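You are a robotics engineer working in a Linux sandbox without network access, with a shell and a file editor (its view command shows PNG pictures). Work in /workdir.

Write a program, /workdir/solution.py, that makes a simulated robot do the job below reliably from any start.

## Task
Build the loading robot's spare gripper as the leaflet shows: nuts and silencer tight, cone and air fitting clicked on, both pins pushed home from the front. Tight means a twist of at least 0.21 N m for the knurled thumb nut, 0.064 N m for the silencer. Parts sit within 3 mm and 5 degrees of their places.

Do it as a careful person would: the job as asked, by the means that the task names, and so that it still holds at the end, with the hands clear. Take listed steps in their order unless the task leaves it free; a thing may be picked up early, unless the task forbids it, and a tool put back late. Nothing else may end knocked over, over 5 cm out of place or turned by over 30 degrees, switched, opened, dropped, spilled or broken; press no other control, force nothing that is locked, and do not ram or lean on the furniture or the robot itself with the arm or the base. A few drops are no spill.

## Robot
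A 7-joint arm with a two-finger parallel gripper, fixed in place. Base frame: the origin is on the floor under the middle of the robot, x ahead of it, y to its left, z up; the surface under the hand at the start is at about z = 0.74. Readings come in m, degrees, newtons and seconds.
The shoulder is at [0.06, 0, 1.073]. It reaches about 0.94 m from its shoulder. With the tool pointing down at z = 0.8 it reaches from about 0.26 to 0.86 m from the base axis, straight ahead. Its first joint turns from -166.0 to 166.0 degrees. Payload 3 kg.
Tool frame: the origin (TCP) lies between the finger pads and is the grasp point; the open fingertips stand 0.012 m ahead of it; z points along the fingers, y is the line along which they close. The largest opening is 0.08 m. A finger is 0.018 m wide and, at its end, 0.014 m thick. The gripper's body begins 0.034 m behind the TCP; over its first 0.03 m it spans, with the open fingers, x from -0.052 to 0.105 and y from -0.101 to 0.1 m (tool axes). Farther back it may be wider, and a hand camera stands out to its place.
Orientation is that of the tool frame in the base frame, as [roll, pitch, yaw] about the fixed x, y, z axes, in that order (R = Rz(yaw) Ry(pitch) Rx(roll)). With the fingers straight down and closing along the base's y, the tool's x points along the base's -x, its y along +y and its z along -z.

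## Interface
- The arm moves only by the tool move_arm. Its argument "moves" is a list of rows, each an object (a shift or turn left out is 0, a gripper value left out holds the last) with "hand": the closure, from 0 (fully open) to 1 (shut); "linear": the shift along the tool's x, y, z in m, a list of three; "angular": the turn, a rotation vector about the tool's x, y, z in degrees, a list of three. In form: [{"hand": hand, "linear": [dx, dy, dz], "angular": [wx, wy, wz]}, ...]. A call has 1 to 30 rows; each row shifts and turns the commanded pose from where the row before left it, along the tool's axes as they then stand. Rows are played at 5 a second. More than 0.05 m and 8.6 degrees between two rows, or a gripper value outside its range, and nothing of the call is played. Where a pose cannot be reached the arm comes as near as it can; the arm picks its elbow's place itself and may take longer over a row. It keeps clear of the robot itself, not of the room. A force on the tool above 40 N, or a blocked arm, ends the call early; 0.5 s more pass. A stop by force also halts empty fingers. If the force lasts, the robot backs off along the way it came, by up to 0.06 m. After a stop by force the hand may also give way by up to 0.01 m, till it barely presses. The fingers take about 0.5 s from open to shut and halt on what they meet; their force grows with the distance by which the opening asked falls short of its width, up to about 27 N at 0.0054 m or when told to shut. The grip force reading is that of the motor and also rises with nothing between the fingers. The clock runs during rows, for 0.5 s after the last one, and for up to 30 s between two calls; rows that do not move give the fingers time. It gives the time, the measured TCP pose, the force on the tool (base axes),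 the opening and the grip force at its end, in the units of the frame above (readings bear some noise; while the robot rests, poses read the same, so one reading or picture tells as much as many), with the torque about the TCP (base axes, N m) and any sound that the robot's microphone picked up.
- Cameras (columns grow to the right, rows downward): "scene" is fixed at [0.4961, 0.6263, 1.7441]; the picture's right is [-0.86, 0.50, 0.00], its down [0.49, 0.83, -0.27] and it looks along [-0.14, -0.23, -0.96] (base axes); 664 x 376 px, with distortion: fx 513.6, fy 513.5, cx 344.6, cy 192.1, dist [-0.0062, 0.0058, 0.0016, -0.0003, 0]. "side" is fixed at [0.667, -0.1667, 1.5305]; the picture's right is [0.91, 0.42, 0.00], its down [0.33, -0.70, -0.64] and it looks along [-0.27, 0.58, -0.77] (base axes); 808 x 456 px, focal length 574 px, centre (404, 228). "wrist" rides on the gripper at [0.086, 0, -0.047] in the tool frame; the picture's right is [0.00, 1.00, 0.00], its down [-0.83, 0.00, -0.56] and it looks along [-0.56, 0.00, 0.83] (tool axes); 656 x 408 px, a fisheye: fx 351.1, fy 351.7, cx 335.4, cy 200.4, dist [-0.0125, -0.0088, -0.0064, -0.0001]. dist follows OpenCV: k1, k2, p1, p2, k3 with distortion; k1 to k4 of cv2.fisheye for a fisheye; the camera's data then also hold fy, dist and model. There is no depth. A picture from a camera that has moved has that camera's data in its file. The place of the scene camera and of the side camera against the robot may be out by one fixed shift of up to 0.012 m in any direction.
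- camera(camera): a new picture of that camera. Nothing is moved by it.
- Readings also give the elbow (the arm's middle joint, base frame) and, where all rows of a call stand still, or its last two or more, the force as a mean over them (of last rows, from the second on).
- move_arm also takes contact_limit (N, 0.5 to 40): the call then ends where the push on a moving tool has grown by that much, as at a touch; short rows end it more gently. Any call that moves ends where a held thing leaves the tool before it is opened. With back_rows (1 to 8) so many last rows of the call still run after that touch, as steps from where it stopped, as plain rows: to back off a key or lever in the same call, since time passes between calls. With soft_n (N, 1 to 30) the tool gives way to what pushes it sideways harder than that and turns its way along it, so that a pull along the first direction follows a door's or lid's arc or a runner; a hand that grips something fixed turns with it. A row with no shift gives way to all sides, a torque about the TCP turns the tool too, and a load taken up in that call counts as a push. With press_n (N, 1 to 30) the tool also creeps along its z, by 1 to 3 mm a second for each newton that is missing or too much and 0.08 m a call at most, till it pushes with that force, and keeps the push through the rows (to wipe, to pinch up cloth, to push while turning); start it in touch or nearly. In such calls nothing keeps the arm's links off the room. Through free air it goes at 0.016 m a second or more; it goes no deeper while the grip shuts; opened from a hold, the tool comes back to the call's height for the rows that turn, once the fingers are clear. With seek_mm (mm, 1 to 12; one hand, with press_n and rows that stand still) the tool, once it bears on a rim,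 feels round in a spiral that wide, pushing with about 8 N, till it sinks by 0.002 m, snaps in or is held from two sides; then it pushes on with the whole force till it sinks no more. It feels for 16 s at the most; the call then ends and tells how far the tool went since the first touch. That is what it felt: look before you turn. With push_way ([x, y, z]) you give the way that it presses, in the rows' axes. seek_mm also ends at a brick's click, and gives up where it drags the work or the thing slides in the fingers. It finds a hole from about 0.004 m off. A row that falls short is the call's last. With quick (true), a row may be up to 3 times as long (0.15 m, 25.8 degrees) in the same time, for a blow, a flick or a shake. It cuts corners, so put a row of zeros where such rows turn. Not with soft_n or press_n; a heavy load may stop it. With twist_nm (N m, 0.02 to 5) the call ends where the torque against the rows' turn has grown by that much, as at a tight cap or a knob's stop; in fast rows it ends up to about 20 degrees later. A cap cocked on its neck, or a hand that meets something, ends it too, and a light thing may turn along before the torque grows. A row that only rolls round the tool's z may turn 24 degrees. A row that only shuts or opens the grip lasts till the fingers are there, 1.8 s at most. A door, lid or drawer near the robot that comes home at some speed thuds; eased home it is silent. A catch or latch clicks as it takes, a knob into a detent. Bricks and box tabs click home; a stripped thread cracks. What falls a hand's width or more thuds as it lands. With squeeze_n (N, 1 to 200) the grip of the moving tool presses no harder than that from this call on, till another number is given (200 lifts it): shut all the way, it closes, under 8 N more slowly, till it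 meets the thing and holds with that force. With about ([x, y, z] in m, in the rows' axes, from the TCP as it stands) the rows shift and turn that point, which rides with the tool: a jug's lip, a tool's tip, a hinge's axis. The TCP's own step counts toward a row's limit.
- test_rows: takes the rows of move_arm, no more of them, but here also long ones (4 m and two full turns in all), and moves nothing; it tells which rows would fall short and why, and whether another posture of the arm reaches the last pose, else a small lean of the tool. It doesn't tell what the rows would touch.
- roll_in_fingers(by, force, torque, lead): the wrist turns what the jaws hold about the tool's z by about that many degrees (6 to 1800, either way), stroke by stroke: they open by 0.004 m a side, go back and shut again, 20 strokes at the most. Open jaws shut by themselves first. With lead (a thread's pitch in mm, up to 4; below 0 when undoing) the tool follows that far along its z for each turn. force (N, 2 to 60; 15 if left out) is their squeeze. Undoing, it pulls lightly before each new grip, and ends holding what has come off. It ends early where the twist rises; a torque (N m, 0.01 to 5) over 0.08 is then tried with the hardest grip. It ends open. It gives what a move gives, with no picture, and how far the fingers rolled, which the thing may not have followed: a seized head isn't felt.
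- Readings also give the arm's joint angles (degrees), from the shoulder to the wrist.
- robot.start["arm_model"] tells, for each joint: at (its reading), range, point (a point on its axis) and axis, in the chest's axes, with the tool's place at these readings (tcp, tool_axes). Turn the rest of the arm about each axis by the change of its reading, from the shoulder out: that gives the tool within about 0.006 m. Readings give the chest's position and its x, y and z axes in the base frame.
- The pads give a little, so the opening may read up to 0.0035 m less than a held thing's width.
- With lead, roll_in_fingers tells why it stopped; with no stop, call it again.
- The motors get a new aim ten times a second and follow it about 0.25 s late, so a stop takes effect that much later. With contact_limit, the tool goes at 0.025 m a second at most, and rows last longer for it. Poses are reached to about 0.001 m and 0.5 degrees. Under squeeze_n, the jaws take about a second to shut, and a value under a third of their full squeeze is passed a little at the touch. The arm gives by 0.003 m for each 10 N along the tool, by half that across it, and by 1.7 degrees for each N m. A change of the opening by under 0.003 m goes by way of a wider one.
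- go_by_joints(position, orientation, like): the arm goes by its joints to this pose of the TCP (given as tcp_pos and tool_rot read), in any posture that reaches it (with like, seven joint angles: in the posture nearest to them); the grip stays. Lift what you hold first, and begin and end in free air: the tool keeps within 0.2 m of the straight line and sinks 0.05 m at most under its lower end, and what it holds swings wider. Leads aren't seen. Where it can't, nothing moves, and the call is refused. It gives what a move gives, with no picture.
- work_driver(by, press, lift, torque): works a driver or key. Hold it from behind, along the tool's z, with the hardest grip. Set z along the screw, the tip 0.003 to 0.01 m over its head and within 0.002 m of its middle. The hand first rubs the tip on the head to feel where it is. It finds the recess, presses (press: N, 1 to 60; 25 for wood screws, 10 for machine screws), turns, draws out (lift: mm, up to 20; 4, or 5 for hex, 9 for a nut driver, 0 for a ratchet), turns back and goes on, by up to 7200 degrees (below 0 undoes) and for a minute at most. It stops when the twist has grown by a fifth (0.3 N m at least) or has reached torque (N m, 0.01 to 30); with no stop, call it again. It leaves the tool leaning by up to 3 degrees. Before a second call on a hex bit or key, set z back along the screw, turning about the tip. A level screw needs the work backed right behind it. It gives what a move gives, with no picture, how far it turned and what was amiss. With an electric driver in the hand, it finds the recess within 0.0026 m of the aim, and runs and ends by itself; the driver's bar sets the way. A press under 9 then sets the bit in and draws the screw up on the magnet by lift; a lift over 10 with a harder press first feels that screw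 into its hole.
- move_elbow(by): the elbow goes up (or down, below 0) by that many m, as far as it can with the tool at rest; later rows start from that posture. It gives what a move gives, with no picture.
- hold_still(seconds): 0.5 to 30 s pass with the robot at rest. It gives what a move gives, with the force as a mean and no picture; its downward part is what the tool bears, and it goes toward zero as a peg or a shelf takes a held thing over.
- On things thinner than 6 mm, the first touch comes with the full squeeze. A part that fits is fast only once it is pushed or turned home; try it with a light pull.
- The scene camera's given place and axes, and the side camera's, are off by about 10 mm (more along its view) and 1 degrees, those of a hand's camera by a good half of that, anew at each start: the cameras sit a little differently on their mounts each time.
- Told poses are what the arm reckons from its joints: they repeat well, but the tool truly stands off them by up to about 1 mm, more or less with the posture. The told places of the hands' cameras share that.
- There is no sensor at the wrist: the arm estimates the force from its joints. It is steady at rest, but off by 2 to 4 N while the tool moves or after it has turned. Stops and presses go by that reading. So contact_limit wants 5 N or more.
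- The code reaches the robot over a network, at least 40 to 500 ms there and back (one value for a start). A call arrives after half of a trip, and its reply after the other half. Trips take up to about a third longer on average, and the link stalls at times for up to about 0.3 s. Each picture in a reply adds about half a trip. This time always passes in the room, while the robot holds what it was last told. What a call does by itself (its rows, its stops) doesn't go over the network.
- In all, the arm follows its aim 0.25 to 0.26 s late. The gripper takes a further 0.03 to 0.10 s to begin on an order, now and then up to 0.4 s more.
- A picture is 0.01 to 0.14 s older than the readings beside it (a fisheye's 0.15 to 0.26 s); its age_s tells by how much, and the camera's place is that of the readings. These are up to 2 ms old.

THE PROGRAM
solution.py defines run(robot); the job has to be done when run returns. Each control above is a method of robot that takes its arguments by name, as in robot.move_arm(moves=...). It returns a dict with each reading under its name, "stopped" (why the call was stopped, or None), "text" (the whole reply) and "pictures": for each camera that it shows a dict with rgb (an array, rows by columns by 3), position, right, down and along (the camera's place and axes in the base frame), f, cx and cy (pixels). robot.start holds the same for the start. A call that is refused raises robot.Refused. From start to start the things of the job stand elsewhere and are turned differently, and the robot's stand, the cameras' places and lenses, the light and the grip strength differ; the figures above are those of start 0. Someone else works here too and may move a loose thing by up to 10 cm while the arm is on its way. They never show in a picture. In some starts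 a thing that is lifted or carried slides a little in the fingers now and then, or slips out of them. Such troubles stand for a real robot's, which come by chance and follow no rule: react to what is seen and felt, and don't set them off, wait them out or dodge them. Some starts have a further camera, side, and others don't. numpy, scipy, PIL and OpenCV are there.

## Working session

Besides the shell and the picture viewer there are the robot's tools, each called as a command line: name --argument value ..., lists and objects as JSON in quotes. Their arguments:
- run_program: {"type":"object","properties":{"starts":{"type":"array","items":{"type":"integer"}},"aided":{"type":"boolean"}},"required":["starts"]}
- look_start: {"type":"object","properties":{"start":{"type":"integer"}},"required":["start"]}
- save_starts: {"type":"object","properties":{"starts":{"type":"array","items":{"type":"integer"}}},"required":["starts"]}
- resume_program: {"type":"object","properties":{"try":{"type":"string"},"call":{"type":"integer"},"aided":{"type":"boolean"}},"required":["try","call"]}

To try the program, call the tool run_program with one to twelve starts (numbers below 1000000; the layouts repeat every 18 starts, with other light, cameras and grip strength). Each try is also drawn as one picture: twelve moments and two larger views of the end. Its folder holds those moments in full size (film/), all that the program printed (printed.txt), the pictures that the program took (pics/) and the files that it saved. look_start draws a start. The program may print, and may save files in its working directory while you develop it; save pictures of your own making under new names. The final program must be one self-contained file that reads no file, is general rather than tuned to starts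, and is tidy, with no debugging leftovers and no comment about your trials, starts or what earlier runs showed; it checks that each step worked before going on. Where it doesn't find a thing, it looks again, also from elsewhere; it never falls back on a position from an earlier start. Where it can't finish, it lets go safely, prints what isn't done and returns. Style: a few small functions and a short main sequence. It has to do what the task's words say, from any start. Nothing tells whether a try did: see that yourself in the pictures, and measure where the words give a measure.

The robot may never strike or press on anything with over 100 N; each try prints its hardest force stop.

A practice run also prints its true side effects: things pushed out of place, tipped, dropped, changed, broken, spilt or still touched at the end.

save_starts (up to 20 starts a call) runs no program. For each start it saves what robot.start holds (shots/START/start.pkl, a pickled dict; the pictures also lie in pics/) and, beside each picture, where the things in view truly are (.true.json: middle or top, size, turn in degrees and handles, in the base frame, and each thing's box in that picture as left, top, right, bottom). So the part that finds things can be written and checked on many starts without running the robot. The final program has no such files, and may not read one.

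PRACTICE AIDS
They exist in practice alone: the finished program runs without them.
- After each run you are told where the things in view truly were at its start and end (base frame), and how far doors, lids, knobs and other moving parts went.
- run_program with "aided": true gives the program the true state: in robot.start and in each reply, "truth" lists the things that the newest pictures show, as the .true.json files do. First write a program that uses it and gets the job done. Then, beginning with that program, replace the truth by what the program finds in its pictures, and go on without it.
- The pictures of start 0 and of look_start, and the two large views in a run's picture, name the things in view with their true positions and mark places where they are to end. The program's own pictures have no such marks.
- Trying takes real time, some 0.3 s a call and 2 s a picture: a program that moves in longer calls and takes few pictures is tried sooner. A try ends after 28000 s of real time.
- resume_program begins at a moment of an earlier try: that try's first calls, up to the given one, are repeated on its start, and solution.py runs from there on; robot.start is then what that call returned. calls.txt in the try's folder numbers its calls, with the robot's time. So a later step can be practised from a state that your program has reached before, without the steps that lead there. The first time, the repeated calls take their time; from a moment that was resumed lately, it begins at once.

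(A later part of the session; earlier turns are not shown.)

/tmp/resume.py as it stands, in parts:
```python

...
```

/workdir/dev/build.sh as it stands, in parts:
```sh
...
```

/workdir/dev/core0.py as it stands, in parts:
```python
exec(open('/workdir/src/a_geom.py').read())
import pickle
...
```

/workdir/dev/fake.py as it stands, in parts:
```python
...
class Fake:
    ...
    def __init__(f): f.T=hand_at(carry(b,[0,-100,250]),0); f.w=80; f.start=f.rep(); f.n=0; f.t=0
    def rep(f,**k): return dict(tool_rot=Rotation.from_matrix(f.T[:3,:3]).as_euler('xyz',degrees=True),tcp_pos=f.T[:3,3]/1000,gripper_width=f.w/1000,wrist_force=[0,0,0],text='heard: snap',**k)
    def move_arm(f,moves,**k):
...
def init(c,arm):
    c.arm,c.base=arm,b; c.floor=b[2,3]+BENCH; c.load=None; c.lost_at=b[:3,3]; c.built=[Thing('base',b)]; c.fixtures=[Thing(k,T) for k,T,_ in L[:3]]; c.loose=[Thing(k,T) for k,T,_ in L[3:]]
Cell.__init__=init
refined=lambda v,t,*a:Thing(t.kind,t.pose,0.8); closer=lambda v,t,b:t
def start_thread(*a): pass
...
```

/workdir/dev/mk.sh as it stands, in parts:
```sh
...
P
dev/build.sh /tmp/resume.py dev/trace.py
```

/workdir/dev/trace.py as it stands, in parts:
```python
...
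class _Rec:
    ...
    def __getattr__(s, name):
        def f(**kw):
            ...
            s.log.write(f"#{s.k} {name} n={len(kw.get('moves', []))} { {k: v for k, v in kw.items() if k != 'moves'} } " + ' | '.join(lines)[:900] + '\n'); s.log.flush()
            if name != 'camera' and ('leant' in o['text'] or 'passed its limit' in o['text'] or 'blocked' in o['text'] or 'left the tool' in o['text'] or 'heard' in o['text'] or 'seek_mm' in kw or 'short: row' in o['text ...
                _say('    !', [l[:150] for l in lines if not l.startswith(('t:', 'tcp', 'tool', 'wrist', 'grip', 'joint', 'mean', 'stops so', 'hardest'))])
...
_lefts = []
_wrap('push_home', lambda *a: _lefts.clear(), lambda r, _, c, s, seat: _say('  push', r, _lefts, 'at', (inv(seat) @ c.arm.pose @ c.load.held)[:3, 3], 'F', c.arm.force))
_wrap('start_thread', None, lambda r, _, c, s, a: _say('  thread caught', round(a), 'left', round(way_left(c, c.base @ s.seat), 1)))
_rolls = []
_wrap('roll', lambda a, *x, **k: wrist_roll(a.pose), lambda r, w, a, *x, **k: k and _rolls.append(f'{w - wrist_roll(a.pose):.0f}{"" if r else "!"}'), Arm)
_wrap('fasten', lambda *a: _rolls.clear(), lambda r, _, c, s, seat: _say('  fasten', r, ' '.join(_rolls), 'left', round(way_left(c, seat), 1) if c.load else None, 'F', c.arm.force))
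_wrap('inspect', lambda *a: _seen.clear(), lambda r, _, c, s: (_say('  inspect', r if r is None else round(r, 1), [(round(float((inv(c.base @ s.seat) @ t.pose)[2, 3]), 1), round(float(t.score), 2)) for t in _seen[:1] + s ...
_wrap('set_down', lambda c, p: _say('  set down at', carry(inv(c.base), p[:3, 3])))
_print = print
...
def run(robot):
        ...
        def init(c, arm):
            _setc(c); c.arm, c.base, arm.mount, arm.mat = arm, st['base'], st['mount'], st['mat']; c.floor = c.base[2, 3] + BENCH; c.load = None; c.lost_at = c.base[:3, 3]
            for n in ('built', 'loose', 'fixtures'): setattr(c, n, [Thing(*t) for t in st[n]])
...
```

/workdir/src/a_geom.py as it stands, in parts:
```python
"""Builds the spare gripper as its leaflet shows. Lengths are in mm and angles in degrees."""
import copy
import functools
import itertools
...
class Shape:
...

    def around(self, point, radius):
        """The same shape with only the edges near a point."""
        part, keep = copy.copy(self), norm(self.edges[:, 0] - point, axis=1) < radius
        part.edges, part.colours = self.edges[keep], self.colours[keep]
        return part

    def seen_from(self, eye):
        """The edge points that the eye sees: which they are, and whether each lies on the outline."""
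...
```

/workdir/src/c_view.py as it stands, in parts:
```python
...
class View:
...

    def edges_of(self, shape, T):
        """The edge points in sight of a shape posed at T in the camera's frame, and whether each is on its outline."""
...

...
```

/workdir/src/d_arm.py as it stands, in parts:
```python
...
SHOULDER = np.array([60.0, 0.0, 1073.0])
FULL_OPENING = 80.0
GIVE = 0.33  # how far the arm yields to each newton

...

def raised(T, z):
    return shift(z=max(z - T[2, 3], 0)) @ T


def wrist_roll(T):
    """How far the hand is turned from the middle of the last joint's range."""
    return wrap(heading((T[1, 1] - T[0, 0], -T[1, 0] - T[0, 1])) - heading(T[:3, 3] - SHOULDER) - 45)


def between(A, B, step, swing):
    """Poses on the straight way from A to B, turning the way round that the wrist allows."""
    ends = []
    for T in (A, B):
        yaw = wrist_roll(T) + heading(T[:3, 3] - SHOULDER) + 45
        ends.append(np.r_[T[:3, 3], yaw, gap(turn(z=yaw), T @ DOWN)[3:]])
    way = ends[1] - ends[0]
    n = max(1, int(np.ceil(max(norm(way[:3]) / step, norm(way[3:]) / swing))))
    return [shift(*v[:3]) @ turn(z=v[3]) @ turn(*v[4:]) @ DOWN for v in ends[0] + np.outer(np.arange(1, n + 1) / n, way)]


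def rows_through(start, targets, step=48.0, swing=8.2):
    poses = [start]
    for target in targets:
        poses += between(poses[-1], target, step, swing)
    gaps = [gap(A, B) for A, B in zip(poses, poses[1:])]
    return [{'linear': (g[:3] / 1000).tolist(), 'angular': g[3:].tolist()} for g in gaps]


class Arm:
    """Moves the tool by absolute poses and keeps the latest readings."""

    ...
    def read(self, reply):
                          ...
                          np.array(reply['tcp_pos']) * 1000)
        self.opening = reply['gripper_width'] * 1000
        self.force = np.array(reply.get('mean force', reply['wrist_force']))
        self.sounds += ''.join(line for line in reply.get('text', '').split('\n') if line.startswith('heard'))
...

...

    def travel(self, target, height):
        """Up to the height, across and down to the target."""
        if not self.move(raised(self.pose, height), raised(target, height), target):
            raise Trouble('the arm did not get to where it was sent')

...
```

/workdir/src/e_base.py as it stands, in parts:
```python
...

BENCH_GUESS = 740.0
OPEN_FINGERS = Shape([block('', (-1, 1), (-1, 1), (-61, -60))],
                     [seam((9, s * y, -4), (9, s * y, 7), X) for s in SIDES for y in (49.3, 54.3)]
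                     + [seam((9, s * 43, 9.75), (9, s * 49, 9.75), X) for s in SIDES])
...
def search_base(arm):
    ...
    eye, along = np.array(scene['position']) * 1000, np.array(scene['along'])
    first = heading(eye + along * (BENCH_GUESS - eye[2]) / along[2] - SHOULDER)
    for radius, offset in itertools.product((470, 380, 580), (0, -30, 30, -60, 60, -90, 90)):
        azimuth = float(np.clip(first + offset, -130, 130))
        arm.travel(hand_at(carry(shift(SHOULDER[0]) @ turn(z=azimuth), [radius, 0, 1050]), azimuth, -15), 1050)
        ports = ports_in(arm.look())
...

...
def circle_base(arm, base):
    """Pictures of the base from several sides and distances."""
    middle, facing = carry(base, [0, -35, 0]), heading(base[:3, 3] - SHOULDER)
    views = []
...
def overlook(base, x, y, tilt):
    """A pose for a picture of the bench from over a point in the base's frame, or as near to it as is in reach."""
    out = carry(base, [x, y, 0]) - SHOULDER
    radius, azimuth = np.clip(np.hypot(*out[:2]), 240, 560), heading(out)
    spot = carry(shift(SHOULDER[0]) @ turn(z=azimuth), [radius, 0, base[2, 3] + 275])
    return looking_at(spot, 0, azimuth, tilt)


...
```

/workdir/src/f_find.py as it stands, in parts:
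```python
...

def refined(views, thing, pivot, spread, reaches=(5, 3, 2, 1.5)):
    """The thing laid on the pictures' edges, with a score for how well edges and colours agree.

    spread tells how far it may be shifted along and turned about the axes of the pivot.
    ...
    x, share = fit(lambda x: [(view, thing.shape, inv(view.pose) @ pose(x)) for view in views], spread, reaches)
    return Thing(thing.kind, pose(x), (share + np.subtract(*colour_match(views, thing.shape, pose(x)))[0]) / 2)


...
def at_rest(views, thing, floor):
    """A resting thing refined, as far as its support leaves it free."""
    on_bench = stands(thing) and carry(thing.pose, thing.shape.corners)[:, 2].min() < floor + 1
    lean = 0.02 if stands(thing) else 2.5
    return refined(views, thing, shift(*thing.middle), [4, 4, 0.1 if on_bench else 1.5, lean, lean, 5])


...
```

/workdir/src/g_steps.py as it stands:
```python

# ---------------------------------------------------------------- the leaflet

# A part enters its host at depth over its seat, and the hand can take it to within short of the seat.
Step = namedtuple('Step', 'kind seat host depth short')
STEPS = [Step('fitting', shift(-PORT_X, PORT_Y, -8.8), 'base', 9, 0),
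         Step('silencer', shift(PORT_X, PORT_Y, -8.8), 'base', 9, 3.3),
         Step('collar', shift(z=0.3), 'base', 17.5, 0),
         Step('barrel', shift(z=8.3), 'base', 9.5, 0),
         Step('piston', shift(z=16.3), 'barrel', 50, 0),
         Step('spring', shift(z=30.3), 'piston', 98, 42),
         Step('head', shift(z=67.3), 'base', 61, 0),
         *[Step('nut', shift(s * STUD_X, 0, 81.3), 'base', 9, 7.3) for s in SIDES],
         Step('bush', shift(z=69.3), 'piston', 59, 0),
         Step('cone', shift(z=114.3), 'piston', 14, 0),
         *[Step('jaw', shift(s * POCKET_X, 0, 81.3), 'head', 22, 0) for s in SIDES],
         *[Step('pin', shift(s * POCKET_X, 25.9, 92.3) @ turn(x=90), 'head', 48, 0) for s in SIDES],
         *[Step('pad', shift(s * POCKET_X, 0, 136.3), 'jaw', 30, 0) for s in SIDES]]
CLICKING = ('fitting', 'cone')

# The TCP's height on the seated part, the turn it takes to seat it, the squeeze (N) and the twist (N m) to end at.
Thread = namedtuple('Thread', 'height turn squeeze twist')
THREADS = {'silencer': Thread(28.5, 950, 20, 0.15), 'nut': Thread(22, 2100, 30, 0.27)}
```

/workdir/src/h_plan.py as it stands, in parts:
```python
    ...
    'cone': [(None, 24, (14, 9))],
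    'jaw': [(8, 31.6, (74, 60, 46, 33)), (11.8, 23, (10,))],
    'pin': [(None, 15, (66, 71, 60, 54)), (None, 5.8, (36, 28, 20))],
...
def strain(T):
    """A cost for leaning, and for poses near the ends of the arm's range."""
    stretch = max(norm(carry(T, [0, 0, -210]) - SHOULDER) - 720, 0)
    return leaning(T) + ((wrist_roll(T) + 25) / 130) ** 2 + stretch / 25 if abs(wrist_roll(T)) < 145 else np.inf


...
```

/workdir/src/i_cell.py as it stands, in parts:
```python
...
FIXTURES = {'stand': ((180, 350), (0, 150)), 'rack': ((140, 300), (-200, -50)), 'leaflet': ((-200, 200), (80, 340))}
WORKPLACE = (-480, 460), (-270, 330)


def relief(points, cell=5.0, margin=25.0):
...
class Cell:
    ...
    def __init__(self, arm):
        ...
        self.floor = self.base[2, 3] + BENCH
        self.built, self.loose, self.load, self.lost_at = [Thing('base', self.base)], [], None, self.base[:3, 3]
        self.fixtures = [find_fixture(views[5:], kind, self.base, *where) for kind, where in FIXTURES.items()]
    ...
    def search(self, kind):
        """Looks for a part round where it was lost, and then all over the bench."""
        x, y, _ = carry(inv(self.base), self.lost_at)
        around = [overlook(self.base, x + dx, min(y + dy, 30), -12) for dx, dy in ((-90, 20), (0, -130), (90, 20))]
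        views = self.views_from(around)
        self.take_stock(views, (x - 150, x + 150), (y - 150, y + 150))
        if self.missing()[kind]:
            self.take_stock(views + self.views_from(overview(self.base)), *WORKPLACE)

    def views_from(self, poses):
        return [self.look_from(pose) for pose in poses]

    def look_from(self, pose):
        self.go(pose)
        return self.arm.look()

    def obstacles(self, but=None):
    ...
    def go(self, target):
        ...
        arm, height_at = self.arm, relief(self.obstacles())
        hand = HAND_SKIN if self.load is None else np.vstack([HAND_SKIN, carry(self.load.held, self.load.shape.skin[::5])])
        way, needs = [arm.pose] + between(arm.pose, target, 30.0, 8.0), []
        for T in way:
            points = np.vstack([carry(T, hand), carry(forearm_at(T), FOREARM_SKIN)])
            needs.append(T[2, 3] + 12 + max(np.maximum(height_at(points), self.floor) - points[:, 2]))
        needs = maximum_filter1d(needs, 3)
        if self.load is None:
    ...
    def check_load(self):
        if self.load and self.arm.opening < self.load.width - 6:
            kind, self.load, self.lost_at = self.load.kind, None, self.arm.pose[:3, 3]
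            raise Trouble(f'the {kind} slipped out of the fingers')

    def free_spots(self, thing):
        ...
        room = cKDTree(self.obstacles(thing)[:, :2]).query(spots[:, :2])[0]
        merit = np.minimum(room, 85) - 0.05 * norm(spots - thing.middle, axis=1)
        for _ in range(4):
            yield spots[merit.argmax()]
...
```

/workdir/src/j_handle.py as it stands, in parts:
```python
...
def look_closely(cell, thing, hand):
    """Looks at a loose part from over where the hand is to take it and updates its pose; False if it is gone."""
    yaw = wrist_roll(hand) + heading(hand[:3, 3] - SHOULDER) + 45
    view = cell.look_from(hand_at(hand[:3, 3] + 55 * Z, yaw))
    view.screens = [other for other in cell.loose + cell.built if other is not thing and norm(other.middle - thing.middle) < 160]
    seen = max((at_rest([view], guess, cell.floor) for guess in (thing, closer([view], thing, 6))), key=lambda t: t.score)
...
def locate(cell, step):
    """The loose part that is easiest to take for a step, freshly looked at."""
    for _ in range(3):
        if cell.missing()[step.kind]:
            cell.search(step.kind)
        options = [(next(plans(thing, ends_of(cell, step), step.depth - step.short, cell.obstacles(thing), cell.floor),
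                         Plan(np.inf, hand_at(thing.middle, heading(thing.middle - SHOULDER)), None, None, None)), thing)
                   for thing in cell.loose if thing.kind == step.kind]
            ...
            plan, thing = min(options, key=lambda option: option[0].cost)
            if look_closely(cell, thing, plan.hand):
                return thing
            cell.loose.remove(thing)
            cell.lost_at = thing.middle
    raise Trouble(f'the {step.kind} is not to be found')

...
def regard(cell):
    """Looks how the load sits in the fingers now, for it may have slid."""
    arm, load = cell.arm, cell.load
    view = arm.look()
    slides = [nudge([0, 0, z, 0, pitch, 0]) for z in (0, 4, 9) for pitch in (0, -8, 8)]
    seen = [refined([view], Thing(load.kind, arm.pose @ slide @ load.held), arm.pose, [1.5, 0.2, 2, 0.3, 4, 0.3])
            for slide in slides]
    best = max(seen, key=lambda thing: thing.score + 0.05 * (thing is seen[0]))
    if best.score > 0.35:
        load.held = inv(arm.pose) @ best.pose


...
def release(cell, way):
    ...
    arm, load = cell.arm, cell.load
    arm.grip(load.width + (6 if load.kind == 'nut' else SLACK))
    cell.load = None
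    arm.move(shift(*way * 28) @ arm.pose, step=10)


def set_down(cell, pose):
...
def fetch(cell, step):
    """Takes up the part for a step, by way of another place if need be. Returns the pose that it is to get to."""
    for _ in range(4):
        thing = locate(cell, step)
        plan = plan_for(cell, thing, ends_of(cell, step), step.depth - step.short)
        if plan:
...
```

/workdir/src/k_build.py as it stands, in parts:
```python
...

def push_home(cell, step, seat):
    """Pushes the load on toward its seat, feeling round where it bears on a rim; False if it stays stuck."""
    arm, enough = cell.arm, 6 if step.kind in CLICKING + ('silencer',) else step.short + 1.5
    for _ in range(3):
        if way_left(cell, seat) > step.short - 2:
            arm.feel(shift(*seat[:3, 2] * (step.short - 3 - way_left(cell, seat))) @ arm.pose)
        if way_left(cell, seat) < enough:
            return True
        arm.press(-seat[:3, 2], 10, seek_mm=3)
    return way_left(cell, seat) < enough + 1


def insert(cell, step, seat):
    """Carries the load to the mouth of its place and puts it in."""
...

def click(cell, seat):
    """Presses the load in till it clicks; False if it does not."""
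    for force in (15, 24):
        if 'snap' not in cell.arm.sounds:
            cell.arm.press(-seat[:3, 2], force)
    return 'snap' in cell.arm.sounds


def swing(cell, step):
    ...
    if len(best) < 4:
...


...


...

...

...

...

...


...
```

```bash
cd /workdir && cp -r src /tmp/src_012 && python3 - <<'P'
def edit(f, *pairs):
    s=open(f).read()
    for a,b in pairs:
        assert s.count(a)==1,(f,a,s.count(a))
        s=s.replace(a,b)
    open(f,'w').write(s)

edit('src/a_geom.py', ('''    def around(self, point, radius):
        """The same shape with only the edges near a point."""
        part, keep = copy.copy(self), norm(self.edges[:, 0] - point, axis=1) < radius
        part.edges, part.colours = self.edges[keep], self.colours[keep]
        return part

''',''))

edit('src/c_view.py', ('''    def edges_of(self, shape, T):''','''    def lacks(self, thing):
        """Whether the bare mat shows where a thing near by should be."""
        pixels = self.project(carry(thing.pose, thing.shape.skin[::5]))
        in_sight = norm(thing.middle - self.pose[:3, 3]) < 400 and self.shows(pixels).mean() > 0.7
        return in_sight and self.stains[:, *self.cells(pixels[self.shows(pixels)])].max(0).mean() < 50

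    def edges_of(self, shape, T):'''))

edit('src/d_arm.py',
('''FULL_OPENING = 80.0
''','''BENCH_GUESS = 740.0
FULL_OPENING = 80.0
'''),
('''def raised(T, z):
    return shift(z=max(z - T[2, 3], 0)) @ T


def wrist_roll(T):
    """How far the hand is turned from the middle of the last joint's range."""
    return wrap(heading((T[1, 1] - T[0, 0], -T[1, 0] - T[0, 1])) - heading(T[:3, 3] - SHOULDER) - 45)


def between(A, B, step, swing):
    """Poses on the straight way from A to B, turning the way round that the wrist allows."""
    ends = []
    for T in (A, B):
        yaw = wrist_roll(T) + heading(T[:3, 3] - SHOULDER) + 45
        ends.append(np.r_[T[:3, 3], yaw, gap(turn(z=yaw), T @ DOWN)[3:]])
''','''def raised(T, z):
    return shift(z=max(z - T[2, 3], 0)) @ T


def bearing(point):
    return heading(point - SHOULDER)


def out_at(azimuth, radius, z):
    return carry(shift(*SHOULDER[:2]) @ turn(z=azimuth), [radius, 0, z])


def within(point, nearest, farthest):
    """The point, moved toward or away from the robot into a ring round it."""
    return out_at(bearing(point), np.clip(norm((point - SHOULDER)[:2]), nearest, farthest), point[2])


def wrist_roll(T):
    """How far the hand is turned from the middle of the last joint's range."""
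    return wrap(heading((T[1, 1] - T[0, 0], -T[1, 0] - T[0, 1])) - bearing(T[:3, 3]) - 45)


def yaw_of(T):
    return wrist_roll(T) + bearing(T[:3, 3]) + 45


def between(A, B, step, swing):
    """Poses on the straight way from A to B, turning the way round that the wrist allows."""
    ends = [np.r_[T[:3, 3], yaw_of(T), gap(turn(z=yaw_of(T)), T @ DOWN)[3:]] for T in (A, B)]
'''),
('''        self.opening = reply['gripper_width'] * 1000
''','''        self.opening, self.joints = reply['gripper_width'] * 1000, reply['joint angles']
'''),
('''    def travel(self, target, height):
        """Up to the height, across and down to the target."""
''','''    def resists_pull(self):
        """Whether what the fingers hold stays down under a light pull; if it does, the pull is taken off again."""
        before = self.pose[2, 3]
        self.move(shift(z=4) @ self.pose, step=2, rest=2)
        resists = self.pose[2, 3] - before < 2.2
        if resists:
            self.move(shift(z=-4) @ self.pose, step=2)
        return resists

    def straighten(self, target):
        """If the elbow has strayed sideways, brings it back on a way high over the bench toward the target."""
        if abs(self.joints[2]) > 22:
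            azimuth, height = bearing(target[:3, 3]), BENCH_GUESS + 340
            self.move(raised(self.pose, height))
            pose = hand_at(out_at(azimuth, 480, height), yaw_of(target))
            angles = Rotation.from_matrix(pose[:3, :3]).as_euler('xyz', degrees=True)
            with contextlib.suppress(self.robot.Refused):
                self.read(self.robot.go_by_joints(position=(pose[:3, 3] / 1000).tolist(), orientation=angles.tolist(),
                                                  like=[azimuth, -10, 0, 131, 0, 59, -45 - wrist_roll(pose)]))

    def travel(self, target, height):
        """Up to the height, across and down to the target."""
        self.straighten(target)
'''))
edit('src/a_geom.py',('import copy\n','import contextlib\nimport copy\n'))

edit('src/e_base.py',('BENCH_GUESS = 740.0\n',''),
("first = heading(eye + along * (BENCH_GUESS - eye[2]) / along[2] - SHOULDER)","first = bearing(eye + along * (BENCH_GUESS - eye[2]) / along[2])"),
("hand_at(carry(shift(SHOULDER[0]) @ turn(z=azimuth), [radius, 0, 1050]), azimuth, -15)","hand_at(out_at(azimuth, radius, 1050), azimuth, -15)"),
("heading(base[:3, 3] - SHOULDER)","bearing(base[:3, 3])"),
('''    out = carry(base, [x, y, 0]) - SHOULDER
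    radius, azimuth = np.clip(np.hypot(*out[:2]), 240, 560), heading(out)
    spot = carry(shift(SHOULDER[0]) @ turn(z=azimuth), [radius, 0, base[2, 3] + 275])
    return looking_at(spot, 0, azimuth, tilt)
''','''    spot = within(carry(base, [x, y, 275]), 240, 560)
    return looking_at(spot, 0, bearing(spot), tilt)
'''))

edit('src/f_find.py',
('''def refined(views, thing, pivot, spread, reaches=(5, 3, 2, 1.5)):
    """The thing laid on the pictures' edges, with a score for how well edges and colours agree.
''','''def refined(views, thing, pivot, spread, reaches=(5, 3, 2, 1.5), by_colour=0.5):
    """The thing laid on the pictures' edges, with a score for how well edges and colours agree.
'''),
('''    return Thing(thing.kind, pose(x), (share + np.subtract(*colour_match(views, thing.shape, pose(x)))[0]) / 2)
''','''    match = max(np.subtract(*colour_match(views, thing.shape, pose(x)))[0], -0.2)
    return Thing(thing.kind, pose(x), (1 - by_colour) * share + by_colour * match)
'''),
('''    on_bench = stands(thing) and carry(thing.pose, thing.shape.corners)[:, 2].min() < floor + 1
    lean = 0.02 if stands(thing) else 2.5
    return refined(views, thing, shift(*thing.middle), [4, 4, 0.1 if on_bench else 1.5, lean, lean, 5])
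''','''    aloft = carry(thing.pose, thing.shape.corners)[:, 2].min() - floor
    on_bench = aloft < 2.2
    thing = Thing(thing.kind, shift(z=-aloft * on_bench) @ thing.pose)
    lean = 0.02 if stands(thing) else 0.5 if on_bench else 2.5
    return refined(views, thing, shift(*thing.middle), [4, 4, 0.1 if on_bench else 1.5, lean, lean, 5])
'''))

open('src/g_steps.py','w').write('''

# ---------------------------------------------------------------- the leaflet

# Over its seat, a part begins to go in at depth, is past all rims at snug, and gets to short by a plain push.
Step = namedtuple('Step', 'kind seat depth snug short')
STEPS = [Step('fitting', shift(-PORT_X, PORT_Y, -8.8), 9, 6, 0),
         Step('silencer', shift(PORT_X, PORT_Y, -8.8), 9, 6, 3.3),
         Step('collar', shift(z=0.3), 17.5, 6, 0),
         Step('barrel', shift(z=8.3), 9.5, 3.5, 0),
         Step('piston', shift(z=16.3), 50, 10, 0),
         Step('spring', shift(z=30.3), 98, 52, 42),
         Step('head', shift(z=67.3), 61, 8, 0),
         *[Step('nut', shift(s * STUD_X, 0, 81.3), 9, 8.8, 7.3) for s in SIDES],
         Step('bush', shift(z=69.3), 59, 6, 0),
         Step('cone', shift(z=114.3), 14, 6, 0),
         *[Step('jaw', shift(s * POCKET_X, 0, 81.1), 22, 8, 0) for s in SIDES],
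         *[Step('pin', shift(s * POCKET_X, 25.2, 92.3) @ turn(x=90), 48, 6, 0) for s in SIDES],
         *[Step('pad', shift(s * POCKET_X, 0, 136.3), 30, 8, 0) for s in SIDES]]
CLICKING = ('fitting', 'cone')

# The TCP's height on the seated part, the squeeze (N) at which the fingers slip on it, and the twist (N m) to feel.
Thread = namedtuple('Thread', 'height squeeze twist')
THREADS = {'silencer': Thread(28.5, 20, 0.1), 'nut': Thread(22, 30, 0.25)}
PITCH = 1.25
''')

edit('src/h_plan.py',
("'jaw': [(8, 31.6, (74, 60, 46, 33)), (11.8, 23, (10,))]","'jaw': [(8, 32, (73, 60, 46, 33)), (11.8, 23.8, (11,))]"),
('''    stretch = max(norm(carry(T, [0, 0, -210]) - SHOULDER) - 720, 0)
    return leaning(T) + ((wrist_roll(T) + 25) / 130) ** 2 + stretch / 25 if abs(wrist_roll(T)) < 145 else np.inf
''','''    span, roll = norm(forearm_at(T)[:3, 3] - SHOULDER), wrist_roll(T)
    if abs(roll) > 145 or span > 712:
        return np.inf
    return leaning(T) + ((roll + 25) / 130) ** 2 + (max(span - 660, 255 - span, 0) / 20) ** 2
'''))

edit('src/i_cell.py',
('''self.lost_at = [Thing('base', self.base)], [], None, self.base[:3, 3]''','''self.lost_at = [Thing('base', self.base)], [], None, None'''),
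('''        """Looks for a part round where it was lost, and then all over the bench."""
        x, y, _ = carry(inv(self.base), self.lost_at)
        around = [overlook(self.base, x + dx, min(y + dy, 30), -12) for dx, dy in ((-90, 20), (0, -130), (90, 20))]
        views = self.views_from(around)
        self.take_stock(views, (x - 150, x + 150), (y - 150, y + 150))
        if self.missing()[kind]:
            self.take_stock(views + self.views_from(overview(self.base)), *WORKPLACE)

    def views_from(self, poses):
        return [self.look_from(pose) for pose in poses]

    def look_from(self, pose):
        self.go(pose)
        return self.arm.look()
''','''        """Looks round where a part was last lost, and all over the bench if one of a kind is still missing."""
        views = []
        if self.lost_at is not None:
            (x, y, _), self.lost_at = carry(inv(self.base), self.lost_at), None
            for dx, dy in ((-90, 20), (0, -130), (90, 20)):
                views.append(self.look_from(overlook(self.base, x + dx, min(y + dy, 30), -12)))
            self.take_stock(views, (x - 150, x + 150), (y - 150, y + 150))
        if self.missing()[kind]:
            self.take_stock(views + [self.look_from(pose) for pose in overview(self.base)], *WORKPLACE)

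    def forget(self, thing):
        self.loose, self.lost_at = [other for other in self.loose if other is not thing], thing.middle

    def look_from(self, pose):
        """Takes a picture from a pose, and forgets the loose parts that have gone from their places."""
        self.arm.straighten(pose)
        self.go(pose)
        view = self.arm.look()
        for thing in filter(view.lacks, self.loose):
            self.forget(thing)
        return view
'''),
('''        way, needs = [arm.pose] + between(arm.pose, target, 30.0, 8.0), []
        for T in way:
            points = np.vstack([carry(T, hand), carry(forearm_at(T), FOREARM_SKIN)])
            needs.append(T[2, 3] + 12 + max(np.maximum(height_at(points), self.floor) - points[:, 2]))
''','''        way = [frame(T[:3, :3], within(T[:3, 3], 310, np.inf)) for T in between(arm.pose, target, 30.0, 8.0)[:-1]]
        way, needs = [arm.pose] + way + [target], []
        for T in way:
            points = np.vstack([carry(T, hand), carry(forearm_at(T), FOREARM_SKIN)])
            needs.append(T[2, 3] + 12 + max(np.maximum(height_at(points), self.floor) - points[:, 2]))
'''),
('''        hand = HAND_SKIN if self.load is None else np.vstack([HAND_SKIN, carry(self.load.held, self.load.shape.skin[::5])])
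''','''        hand = HAND_SKIN
        if self.load:
            hand = np.vstack([hand, carry(shift(z=SAG) @ self.load.held, self.load.shape.skin[::5])])
'''),
('''WORKPLACE = (-480, 460), (-270, 330)
''','''WORKPLACE = (-480, 460), (-270, 330)
SAG = 12.0  # the room left under a load in case it slides in the fingers
'''),
('''        if self.load and self.arm.opening < self.load.width - 6:
            kind, self.load, self.lost_at = self.load.kind, None, self.arm.pose[:3, 3]
''','''        if self.load and self.arm.opening < 3.5:
            kind, self.load, self.lost_at = self.load.kind, None, self.arm.pose[:3, 3]
            self.arm.grip(SLACK)
'''),
('''        merit = np.minimum(room, 85) - 0.05 * norm(spots - thing.middle, axis=1)
''','''        awkward = np.maximum(abs(norm((spots - SHOULDER)[:, :2], axis=1) - 500) - 130, 0)
        merit = np.minimum(room, 85) - 0.05 * norm(spots - thing.middle, axis=1) - 0.3 * awkward
'''))

edit('src/j_handle.py',
('''    yaw = wrist_roll(hand) + heading(hand[:3, 3] - SHOULDER) + 45
    view = cell.look_from(hand_at(hand[:3, 3] + 55 * Z, yaw))
''','''    view = cell.look_from(hand_at(within(hand[:3, 3], 310, 765) + 55 * Z, yaw_of(hand)))
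'''),
('''    for _ in range(3):
        if cell.missing()[step.kind]:
            cell.search(step.kind)
''','''    for _ in range(4):
        cell.search(step.kind)
'''),
("hand_at(thing.middle, heading(thing.middle - SHOULDER))","hand_at(thing.middle, bearing(thing.middle))"),
('''            if look_closely(cell, thing, plan.hand):
                return thing
            cell.loose.remove(thing)
            cell.lost_at = thing.middle
''','''            if not look_closely(cell, thing, plan.hand):
                cell.forget(thing)
            if cell.lost_at is None:
                return thing
'''),
('''    arm, load = cell.arm, cell.load
    view = arm.look()
    slides = [nudge([0, 0, z, 0, pitch, 0]) for z in (0, 4, 9) for pitch in (0, -8, 8)]
    seen = [refined([view], Thing(load.kind, arm.pose @ slide @ load.held), arm.pose, [1.5, 0.2, 2, 0.3, 4, 0.3])
            for slide in slides]
    best = max(seen, key=lambda thing: thing.score + 0.05 * (thing is seen[0]))
    if best.score > 0.35:
        load.held = inv(arm.pose) @ best.pose
''','''    arm, load, view = cell.arm, cell.load, cell.arm.look()
    axis = (arm.pose @ load.held)[:3, 2]
    slides = [by * axis for by in (0, -5, 5, -10, 10, -15, -20)] + [-by * Z for by in (5, 10) if axis[2] < 0.9]
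    best, least = None, 0.33
    for slide, pitch in itertools.product(slides, (0, -8, 8)):
        guess = Thing(load.kind, shift(*slide) @ arm.pose @ turn(y=pitch) @ load.held)
        seen = refined([view], guess, arm.pose, [1.5, 0.2, 2, 0.3, 4, 0.3], by_colour=0.25)
        merit = seen.score - 0.004 * (norm(slide) + abs(pitch)) - 0.04 * slide.any()
        if merit > least:
            best, least = seen, merit
    if best:
        load.held = inv(arm.pose) @ best.pose
'''),
('''    arm.grip(load.width + (6 if load.kind == 'nut' else SLACK))
    cell.load = None
    arm.move(shift(*way * 28) @ arm.pose, step=10)
''','''    arm.grip(load.width + (6 if load.kind == 'nut' else SLACK))
    cell.load, clear = None, shift(*way * 28) @ arm.pose
    if not arm.move(clear, step=10):
        arm.move(clear, step=10)
'''))

s=open('src/k_build.py').read()
def between(s,a,b,new):
    i=s.index(a); j=s.index(b) if b else len(s); return s[:i]+new+s[j:]
s=between(s,'def push_home','def insert','''def push_home(cell, step, seat):
    """Pushes the load on toward its seat, feeling round where it bears on a rim; False if it stays stuck."""
    arm = cell.arm
    for _ in range(3):
        if way_left(cell, seat) > step.short - 2:
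            arm.feel(shift(*seat[:3, 2] * (step.short - 3 - way_left(cell, seat))) @ arm.pose)
        if way_left(cell, seat) < step.snug:
            return True
        arm.press(-seat[:3, 2], 10, seek_mm=3)
    return way_left(cell, seat) < step.snug + 1


''')
s=between(s,'def click','def fasten','''def click(cell, seat):
    """Presses the load in; False if it neither clicks nor holds."""
    cell.arm.press(-seat[:3, 2], 15)
    if 'snap' not in cell.arm.sounds:
        cell.arm.press(-seat[:3, 2], 24)
    return 'snap' in cell.arm.sounds or cell.arm.resists_pull()


def swing(cell, step):
    """The hand's pose on a seated screw part from which it has the most room to turn clockwise, and by how much."""
    seat, width = cell.base @ step.seat, GRIPS[step.kind][0][1]
    point, obstacles = carry(seat, [0, 0, THREADS[step.kind].height]), near(cell.obstacles(), seat)
    hands = [hand_at(point, bearing(point) + 45 + roll) for roll in range(135, -136, -5)]
    runs = itertools.groupby(hands, lambda T: crowding(T, width, obstacles, cell.floor) < 7)
    best = max((list(run) for free, run in runs if free), key=len, default=[])
    if len(best) < 6:
        raise Trouble(f'there is no room to turn the {step.kind}')
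    return best[0], 5 * (len(best) - 1)


def start_thread(cell, step, angle):
    """Turns the load into its thread under a light push, and tries with a light pull whether it has caught."""
    arm = cell.arm
    for _ in range(3):
        start, axis = arm.pose, shift(*(arm.pose @ cell.load.held)[:3, 3])
        arm.press(-Z, 5, axis @ turn(z=-angle) @ inv(axis) @ start)
        if arm.resists_pull():
            return
        arm.move(shift(z=4) @ start)
        cell.check_load()
        arm.press(-Z, 10, seek_mm=3)
    arm.move(shift(z=step.depth + 5) @ arm.pose, step=8)
    raise Trouble(f'the thread of the {step.kind} does not catch')


def stroke(cell, thread, first, angle, **limit):
    """Takes a new grip on a screw part with the hand at first, and turns it on; False if the twist stops that."""
    arm = cell.arm
    arm.grip(cell.load.width + 6)
    arm.roll(wrist_roll(arm.pose) - wrist_roll(first))
    arm.move(first)
    arm.grip(0, thread.squeeze)
    cell.check_load()
    return arm.roll(angle, **limit)


def screw(cell, step, seat):
    """Screws the load down till the fingers slip on it; False if they then do not feel the twist."""
    thread, (first, angle) = THREADS[step.kind], swing(cell, step)
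    left = step.short if way_left(cell, seat) > step.short - 2 else max(way_left(cell, seat), 0) + 0.5
    start_thread(cell, step, min(angle, wrist_roll(cell.arm.pose) - wrist_roll(first) + angle))
    for height in np.arange(left, -0.8 * PITCH, -PITCH * angle / 360):
        stroke(cell, thread, shift(z=max(height, 0)) @ first, angle)
    stops = (not stroke(cell, thread, first, angle, twist_nm=thread.twist) for _ in range(6))
    return 2 in itertools.accumulate(stops)


''')
s=s.replace("and screw(cell, step)","and screw(cell, step, seat)").replace("cell.arm.press(-seat[:3, 2], 12)","cell.arm.press(-seat[:3, 2], 13)")
s=between(s,'def inspect','def take_hold','''def inspect(cell, step, aside):
    """Looks at a step's place from the front, or from aside of that.

    Returns how far the part stands off its seat, or None if it is not there. The spring is only looked for.
    """
    seat, sunk = cell.base @ step.seat, step.kind == 'spring'
    top = carry(seat, [0, 0, SHAPES[step.kind].corners[:, 2].max() - 10])
    view = cell.look_from(looking_at(top, 140, heading(cell.base[:3, 1]) + aside, 0 if sunk else 20))
    view.screens = cell.built
    seen = [refined([view], Thing(step.kind, seat @ shift(z=by)), seat, [0.7, 0.7, 2, 0.7, 0.7, 0.7], (4, 2.5, 1.5))
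            for by in np.arange(0, step.depth + 3, 4.0)]
    best = max(seen, key=lambda thing: thing.score + 0.08 * (thing is seen[0]))
    if best.score > 0.35:
        return 0 if sunk else (inv(seat) @ best.pose)[2, 3]


''')
s=between(s,'def build',None,'''def build(cell, step):
    """Does one step of the leaflet, over again till it is seen to have worked."""
    cell.arm.sounds, fast = '', step.kind not in CLICKING + tuple(THREADS)
    for attempt in range(10):
        try:
            let_go(cell, step)
            proud = inspect(cell, step, (-25, 0, 25)[attempt % 3]) if attempt else None
            if fast and proud is not None and proud < (1.5 if step.kind in THREADS else 2.3):
                cell.built.append(Thing(step.kind, cell.base @ step.seat))
                return
            fast = fasten(cell, step, put_in(cell, step) if proud is None else take_hold(cell, step, proud))
        except (Trouble, cell.arm.robot.Refused) as trouble:
            print(f'Trying again: {trouble}.')
    let_go(cell, step)
    raise Trouble(f'the {step.kind} is not in its place')


def run(robot):
    arm, to_do = Arm(robot), list(STEPS)
    try:
        cell = Cell(arm)
        while to_do:
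            build(cell, to_do[0])
            to_do.pop(0)
        print('The gripper is built.')
    except (Trouble, robot.Refused) as trouble:
        print(f'Stopped: {trouble}. Not fitted: {", ".join(step.kind for step in to_do)}.')
    arm.grip(arm.opening + SLACK)
    arm.move(raised(arm.pose, BENCH_GUESS + 300))
''')
open('src/k_build.py','w').write(s)

edit('dev/trace.py',
("_wrap('inspect', lambda *a: _seen.clear(), lambda r, _, c, s:","_wrap('inspect', lambda *a: _seen.clear(), lambda r, _, c, s, a:"),
("k and _rolls.append(f'{w - wrist_roll(a.pose):.0f}{\"\" if r else \"!\"}'), Arm)","k and _rolls.append(f'{w - wrist_roll(a.pose):.0f}{\"\" if r else \"!\"}'), Arm)\n_wrap('forget', lambda c, t: _say('  FORGET', _loc(t), _true(t)), None, Cell)\n_wrap('swing', None, lambda r, _, c, s: _rolls.append(f'[{wrist_roll(r[0]):.0f}/{r[1]}]'))\n_wrap('straighten', lambda a, t: list(a.joints), lambda r, j, a, t: abs(j[2]) > 22 and _say('  straighten', np.round(j).astype(int).tolist(), '>', np.round(a.joints).astype(int).tolist()), Arm)"),
("c.lost_at = c.base[:3, 3]","c.lost_at = None"),
("or 'fell short' in o['text']","or 'fell short' in o['text'] or 'out of reach' in o['text']"),
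("'F', c.arm.force))\n_wrap('start_thread'","'F', c.arm.force, 'J', np.round(c.arm.joints).astype(int).tolist()))\n_wrap('start_thread'"))
edit('dev/fake.py',("wrist_force=[0,0,0],","wrist_force=[0,0,0],**{'joint angles':[0]*7},"),("c.lost_at=b[:3,3]","c.lost_at=None"),("refined=lambda v,t,*a:","View.lacks=lambda *a:False\nrefined=lambda v,t,*a,**k:"))
P
python3 --version; export OMP_NUM_THREADS=1; (timeout 280 python3 dev/fake.py 6 & timeout 280 python3 dev/fake.py 12; wait) 2>&1 | tail -30
```

```text
Python 3.13.15
  plan jaw c35.4 lean 33/30 at [ 0.  7. 11.]
  set down jaw [  37. -150.  -15.] [-0.9 -0.5  0. ] lean 33.0 cpu 43
  plan jaw c14.9 lean 35/55 at [ 0.  3. 73.]
The gripper is built.
12 calls 504 t 965 cpu 73
  plan fitting c20.1 lean 1/1 at [4. 5. 8.]
  set down fitting [337. -19. -23.] [ 0.5 -0.9  0. ] lean 1.0 cpu 28
  plan fitting c18.5 lean 29/60 at [ 6.  7. 27.]
The gripper is built.
6 calls 503 t 942 cpu 75
```

```bash
cd /workdir && cat > /tmp/a6.py <<'P'
exec(open('/workdir/dev/tools.py').read())
for run in sys.argv[1:]:
    S=states(run); vals=[]
    for key,st in S.items():
        if key[1] not in('look','inspect'): continue
        v=picview(run,st)
        for t in things(st['loose']):
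            px=v.project(carry(t.pose,t.shape.skin[::5]))
            if norm(t.middle-v.pose[:3,3])<400 and v.shows(px).mean()>.7:
                c=v.cells(px[v.shows(px)]); vals.append((round(float(v.stains[:,c[0],c[1]].max(0).mean())),key[0],t.kind))
    print(run,len(vals),sorted(vals)[:9])
P
OMP_NUM_THREADS=1 python3 /tmp/a6.py 012_start18 012_start19 012_start24 012_start30 012_start31 012_start32
```

```text
012_start18 145 [(164, 182, 'collar'), (188, 243, 'cone'), (213, 264, 'pad'), (214, 47, 'spring'), (214, 270, 'pad'), (216, 262, 'pad'), (216, 268, 'pad'), (217, 262, 'cone'), (217, 272, 'pad')]
012_start19 88 [(163, 258, 'nut'), (184, 174, 'nut'), (185, 195, 'cone'), (186, 152, 'collar'), (190, 152, 'piston'), (195, 216, 'nut'), (204, 216, 'nut'), (206, 172, 'cone'), (210, 150, 'bush')]
012_start24 92 [(9, 282, 'spring'), (154, 216, 'collar'), (171, 216, 'nut'), (172, 74, 'collar'), (172, 87, 'collar'), (187, 216, 'nut'), (190, 448, 'nut'), (208, 448, 'cone'), (209, 87, 'bush')]
012_start30 58 [(162, 165, 'collar'), (213, 163, 'spring'), (214, 186, 'piston'), (223, 48, 'bush'), (225, 163, 'pad'), (227, 165, 'bush'), (228, 184, 'jaw'), (229, 184, 'spring'), (230, 48, 'nut')]
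012_start31 33 [(170, 227, 'collar'), (192, 92, 'collar'), (197, 248, 'bush'), (201, 49, 'collar'), (205, 225, 'collar'), (205, 292, 'nut'), (227, 292, 'bush'), (231, 32, 'silencer'), (232, 248, 'spring')]
012_start32 125 [(159, 273, 'collar'), (189, 314, 'cone'), (191, 361, 'cone'), (191, 544, 'cone'), (192, 703, 'pad'), (194, 789, 'pad'), (199, 359, 'cone'), (199, 727, 'cone'), (200, 379, 'jaw')]
```

```bash
cd /workdir && sed -i 's/return in_sight and self.stains\[:, \*self.cells(pixels\[self.shows(pixels)\])\].max(0).mean() < 50/return in_sight and self.stains.max(0)[self.cells(pixels[self.shows(pixels)])].mean() < 80/' src/c_view.py && grep -n "in_sight" src/c_view.py; export OMP_NUM_THREADS=1; (timeout 280 python3 /tmp/t14.py 0 4 & timeout 280 python3 /tmp/t14.py 12 14; wait) 2>&1 | cut -c1-400 | tail -14; dev/mk.sh
```

```text
94:        in_sight = norm(thing.middle - self.pose[:3, 3]) < 400 and self.shows(pixels).mean() > 0.7
95:        return in_sight and self.stains.max(0)[self.cells(pixels[self.shows(pixels)])].mean() < 80
  false []
0 17 t 33 maxerr 1.2 []
  false []
12 17 t 38 maxerr 1.5 [('jaw', [85.0, 78.0, -15.0], 90, ([0.7, -0.1, -0.6], 0.53, -0.01))]
  false []
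4 17 t 27 maxerr 1.0 [('fitting', [300.0, 75.0, -7.0], 0, ([0.2, -0.4, -1.1], 0.44, 1.0))]
  false []
14 17 t 30 maxerr 1.7 []
```

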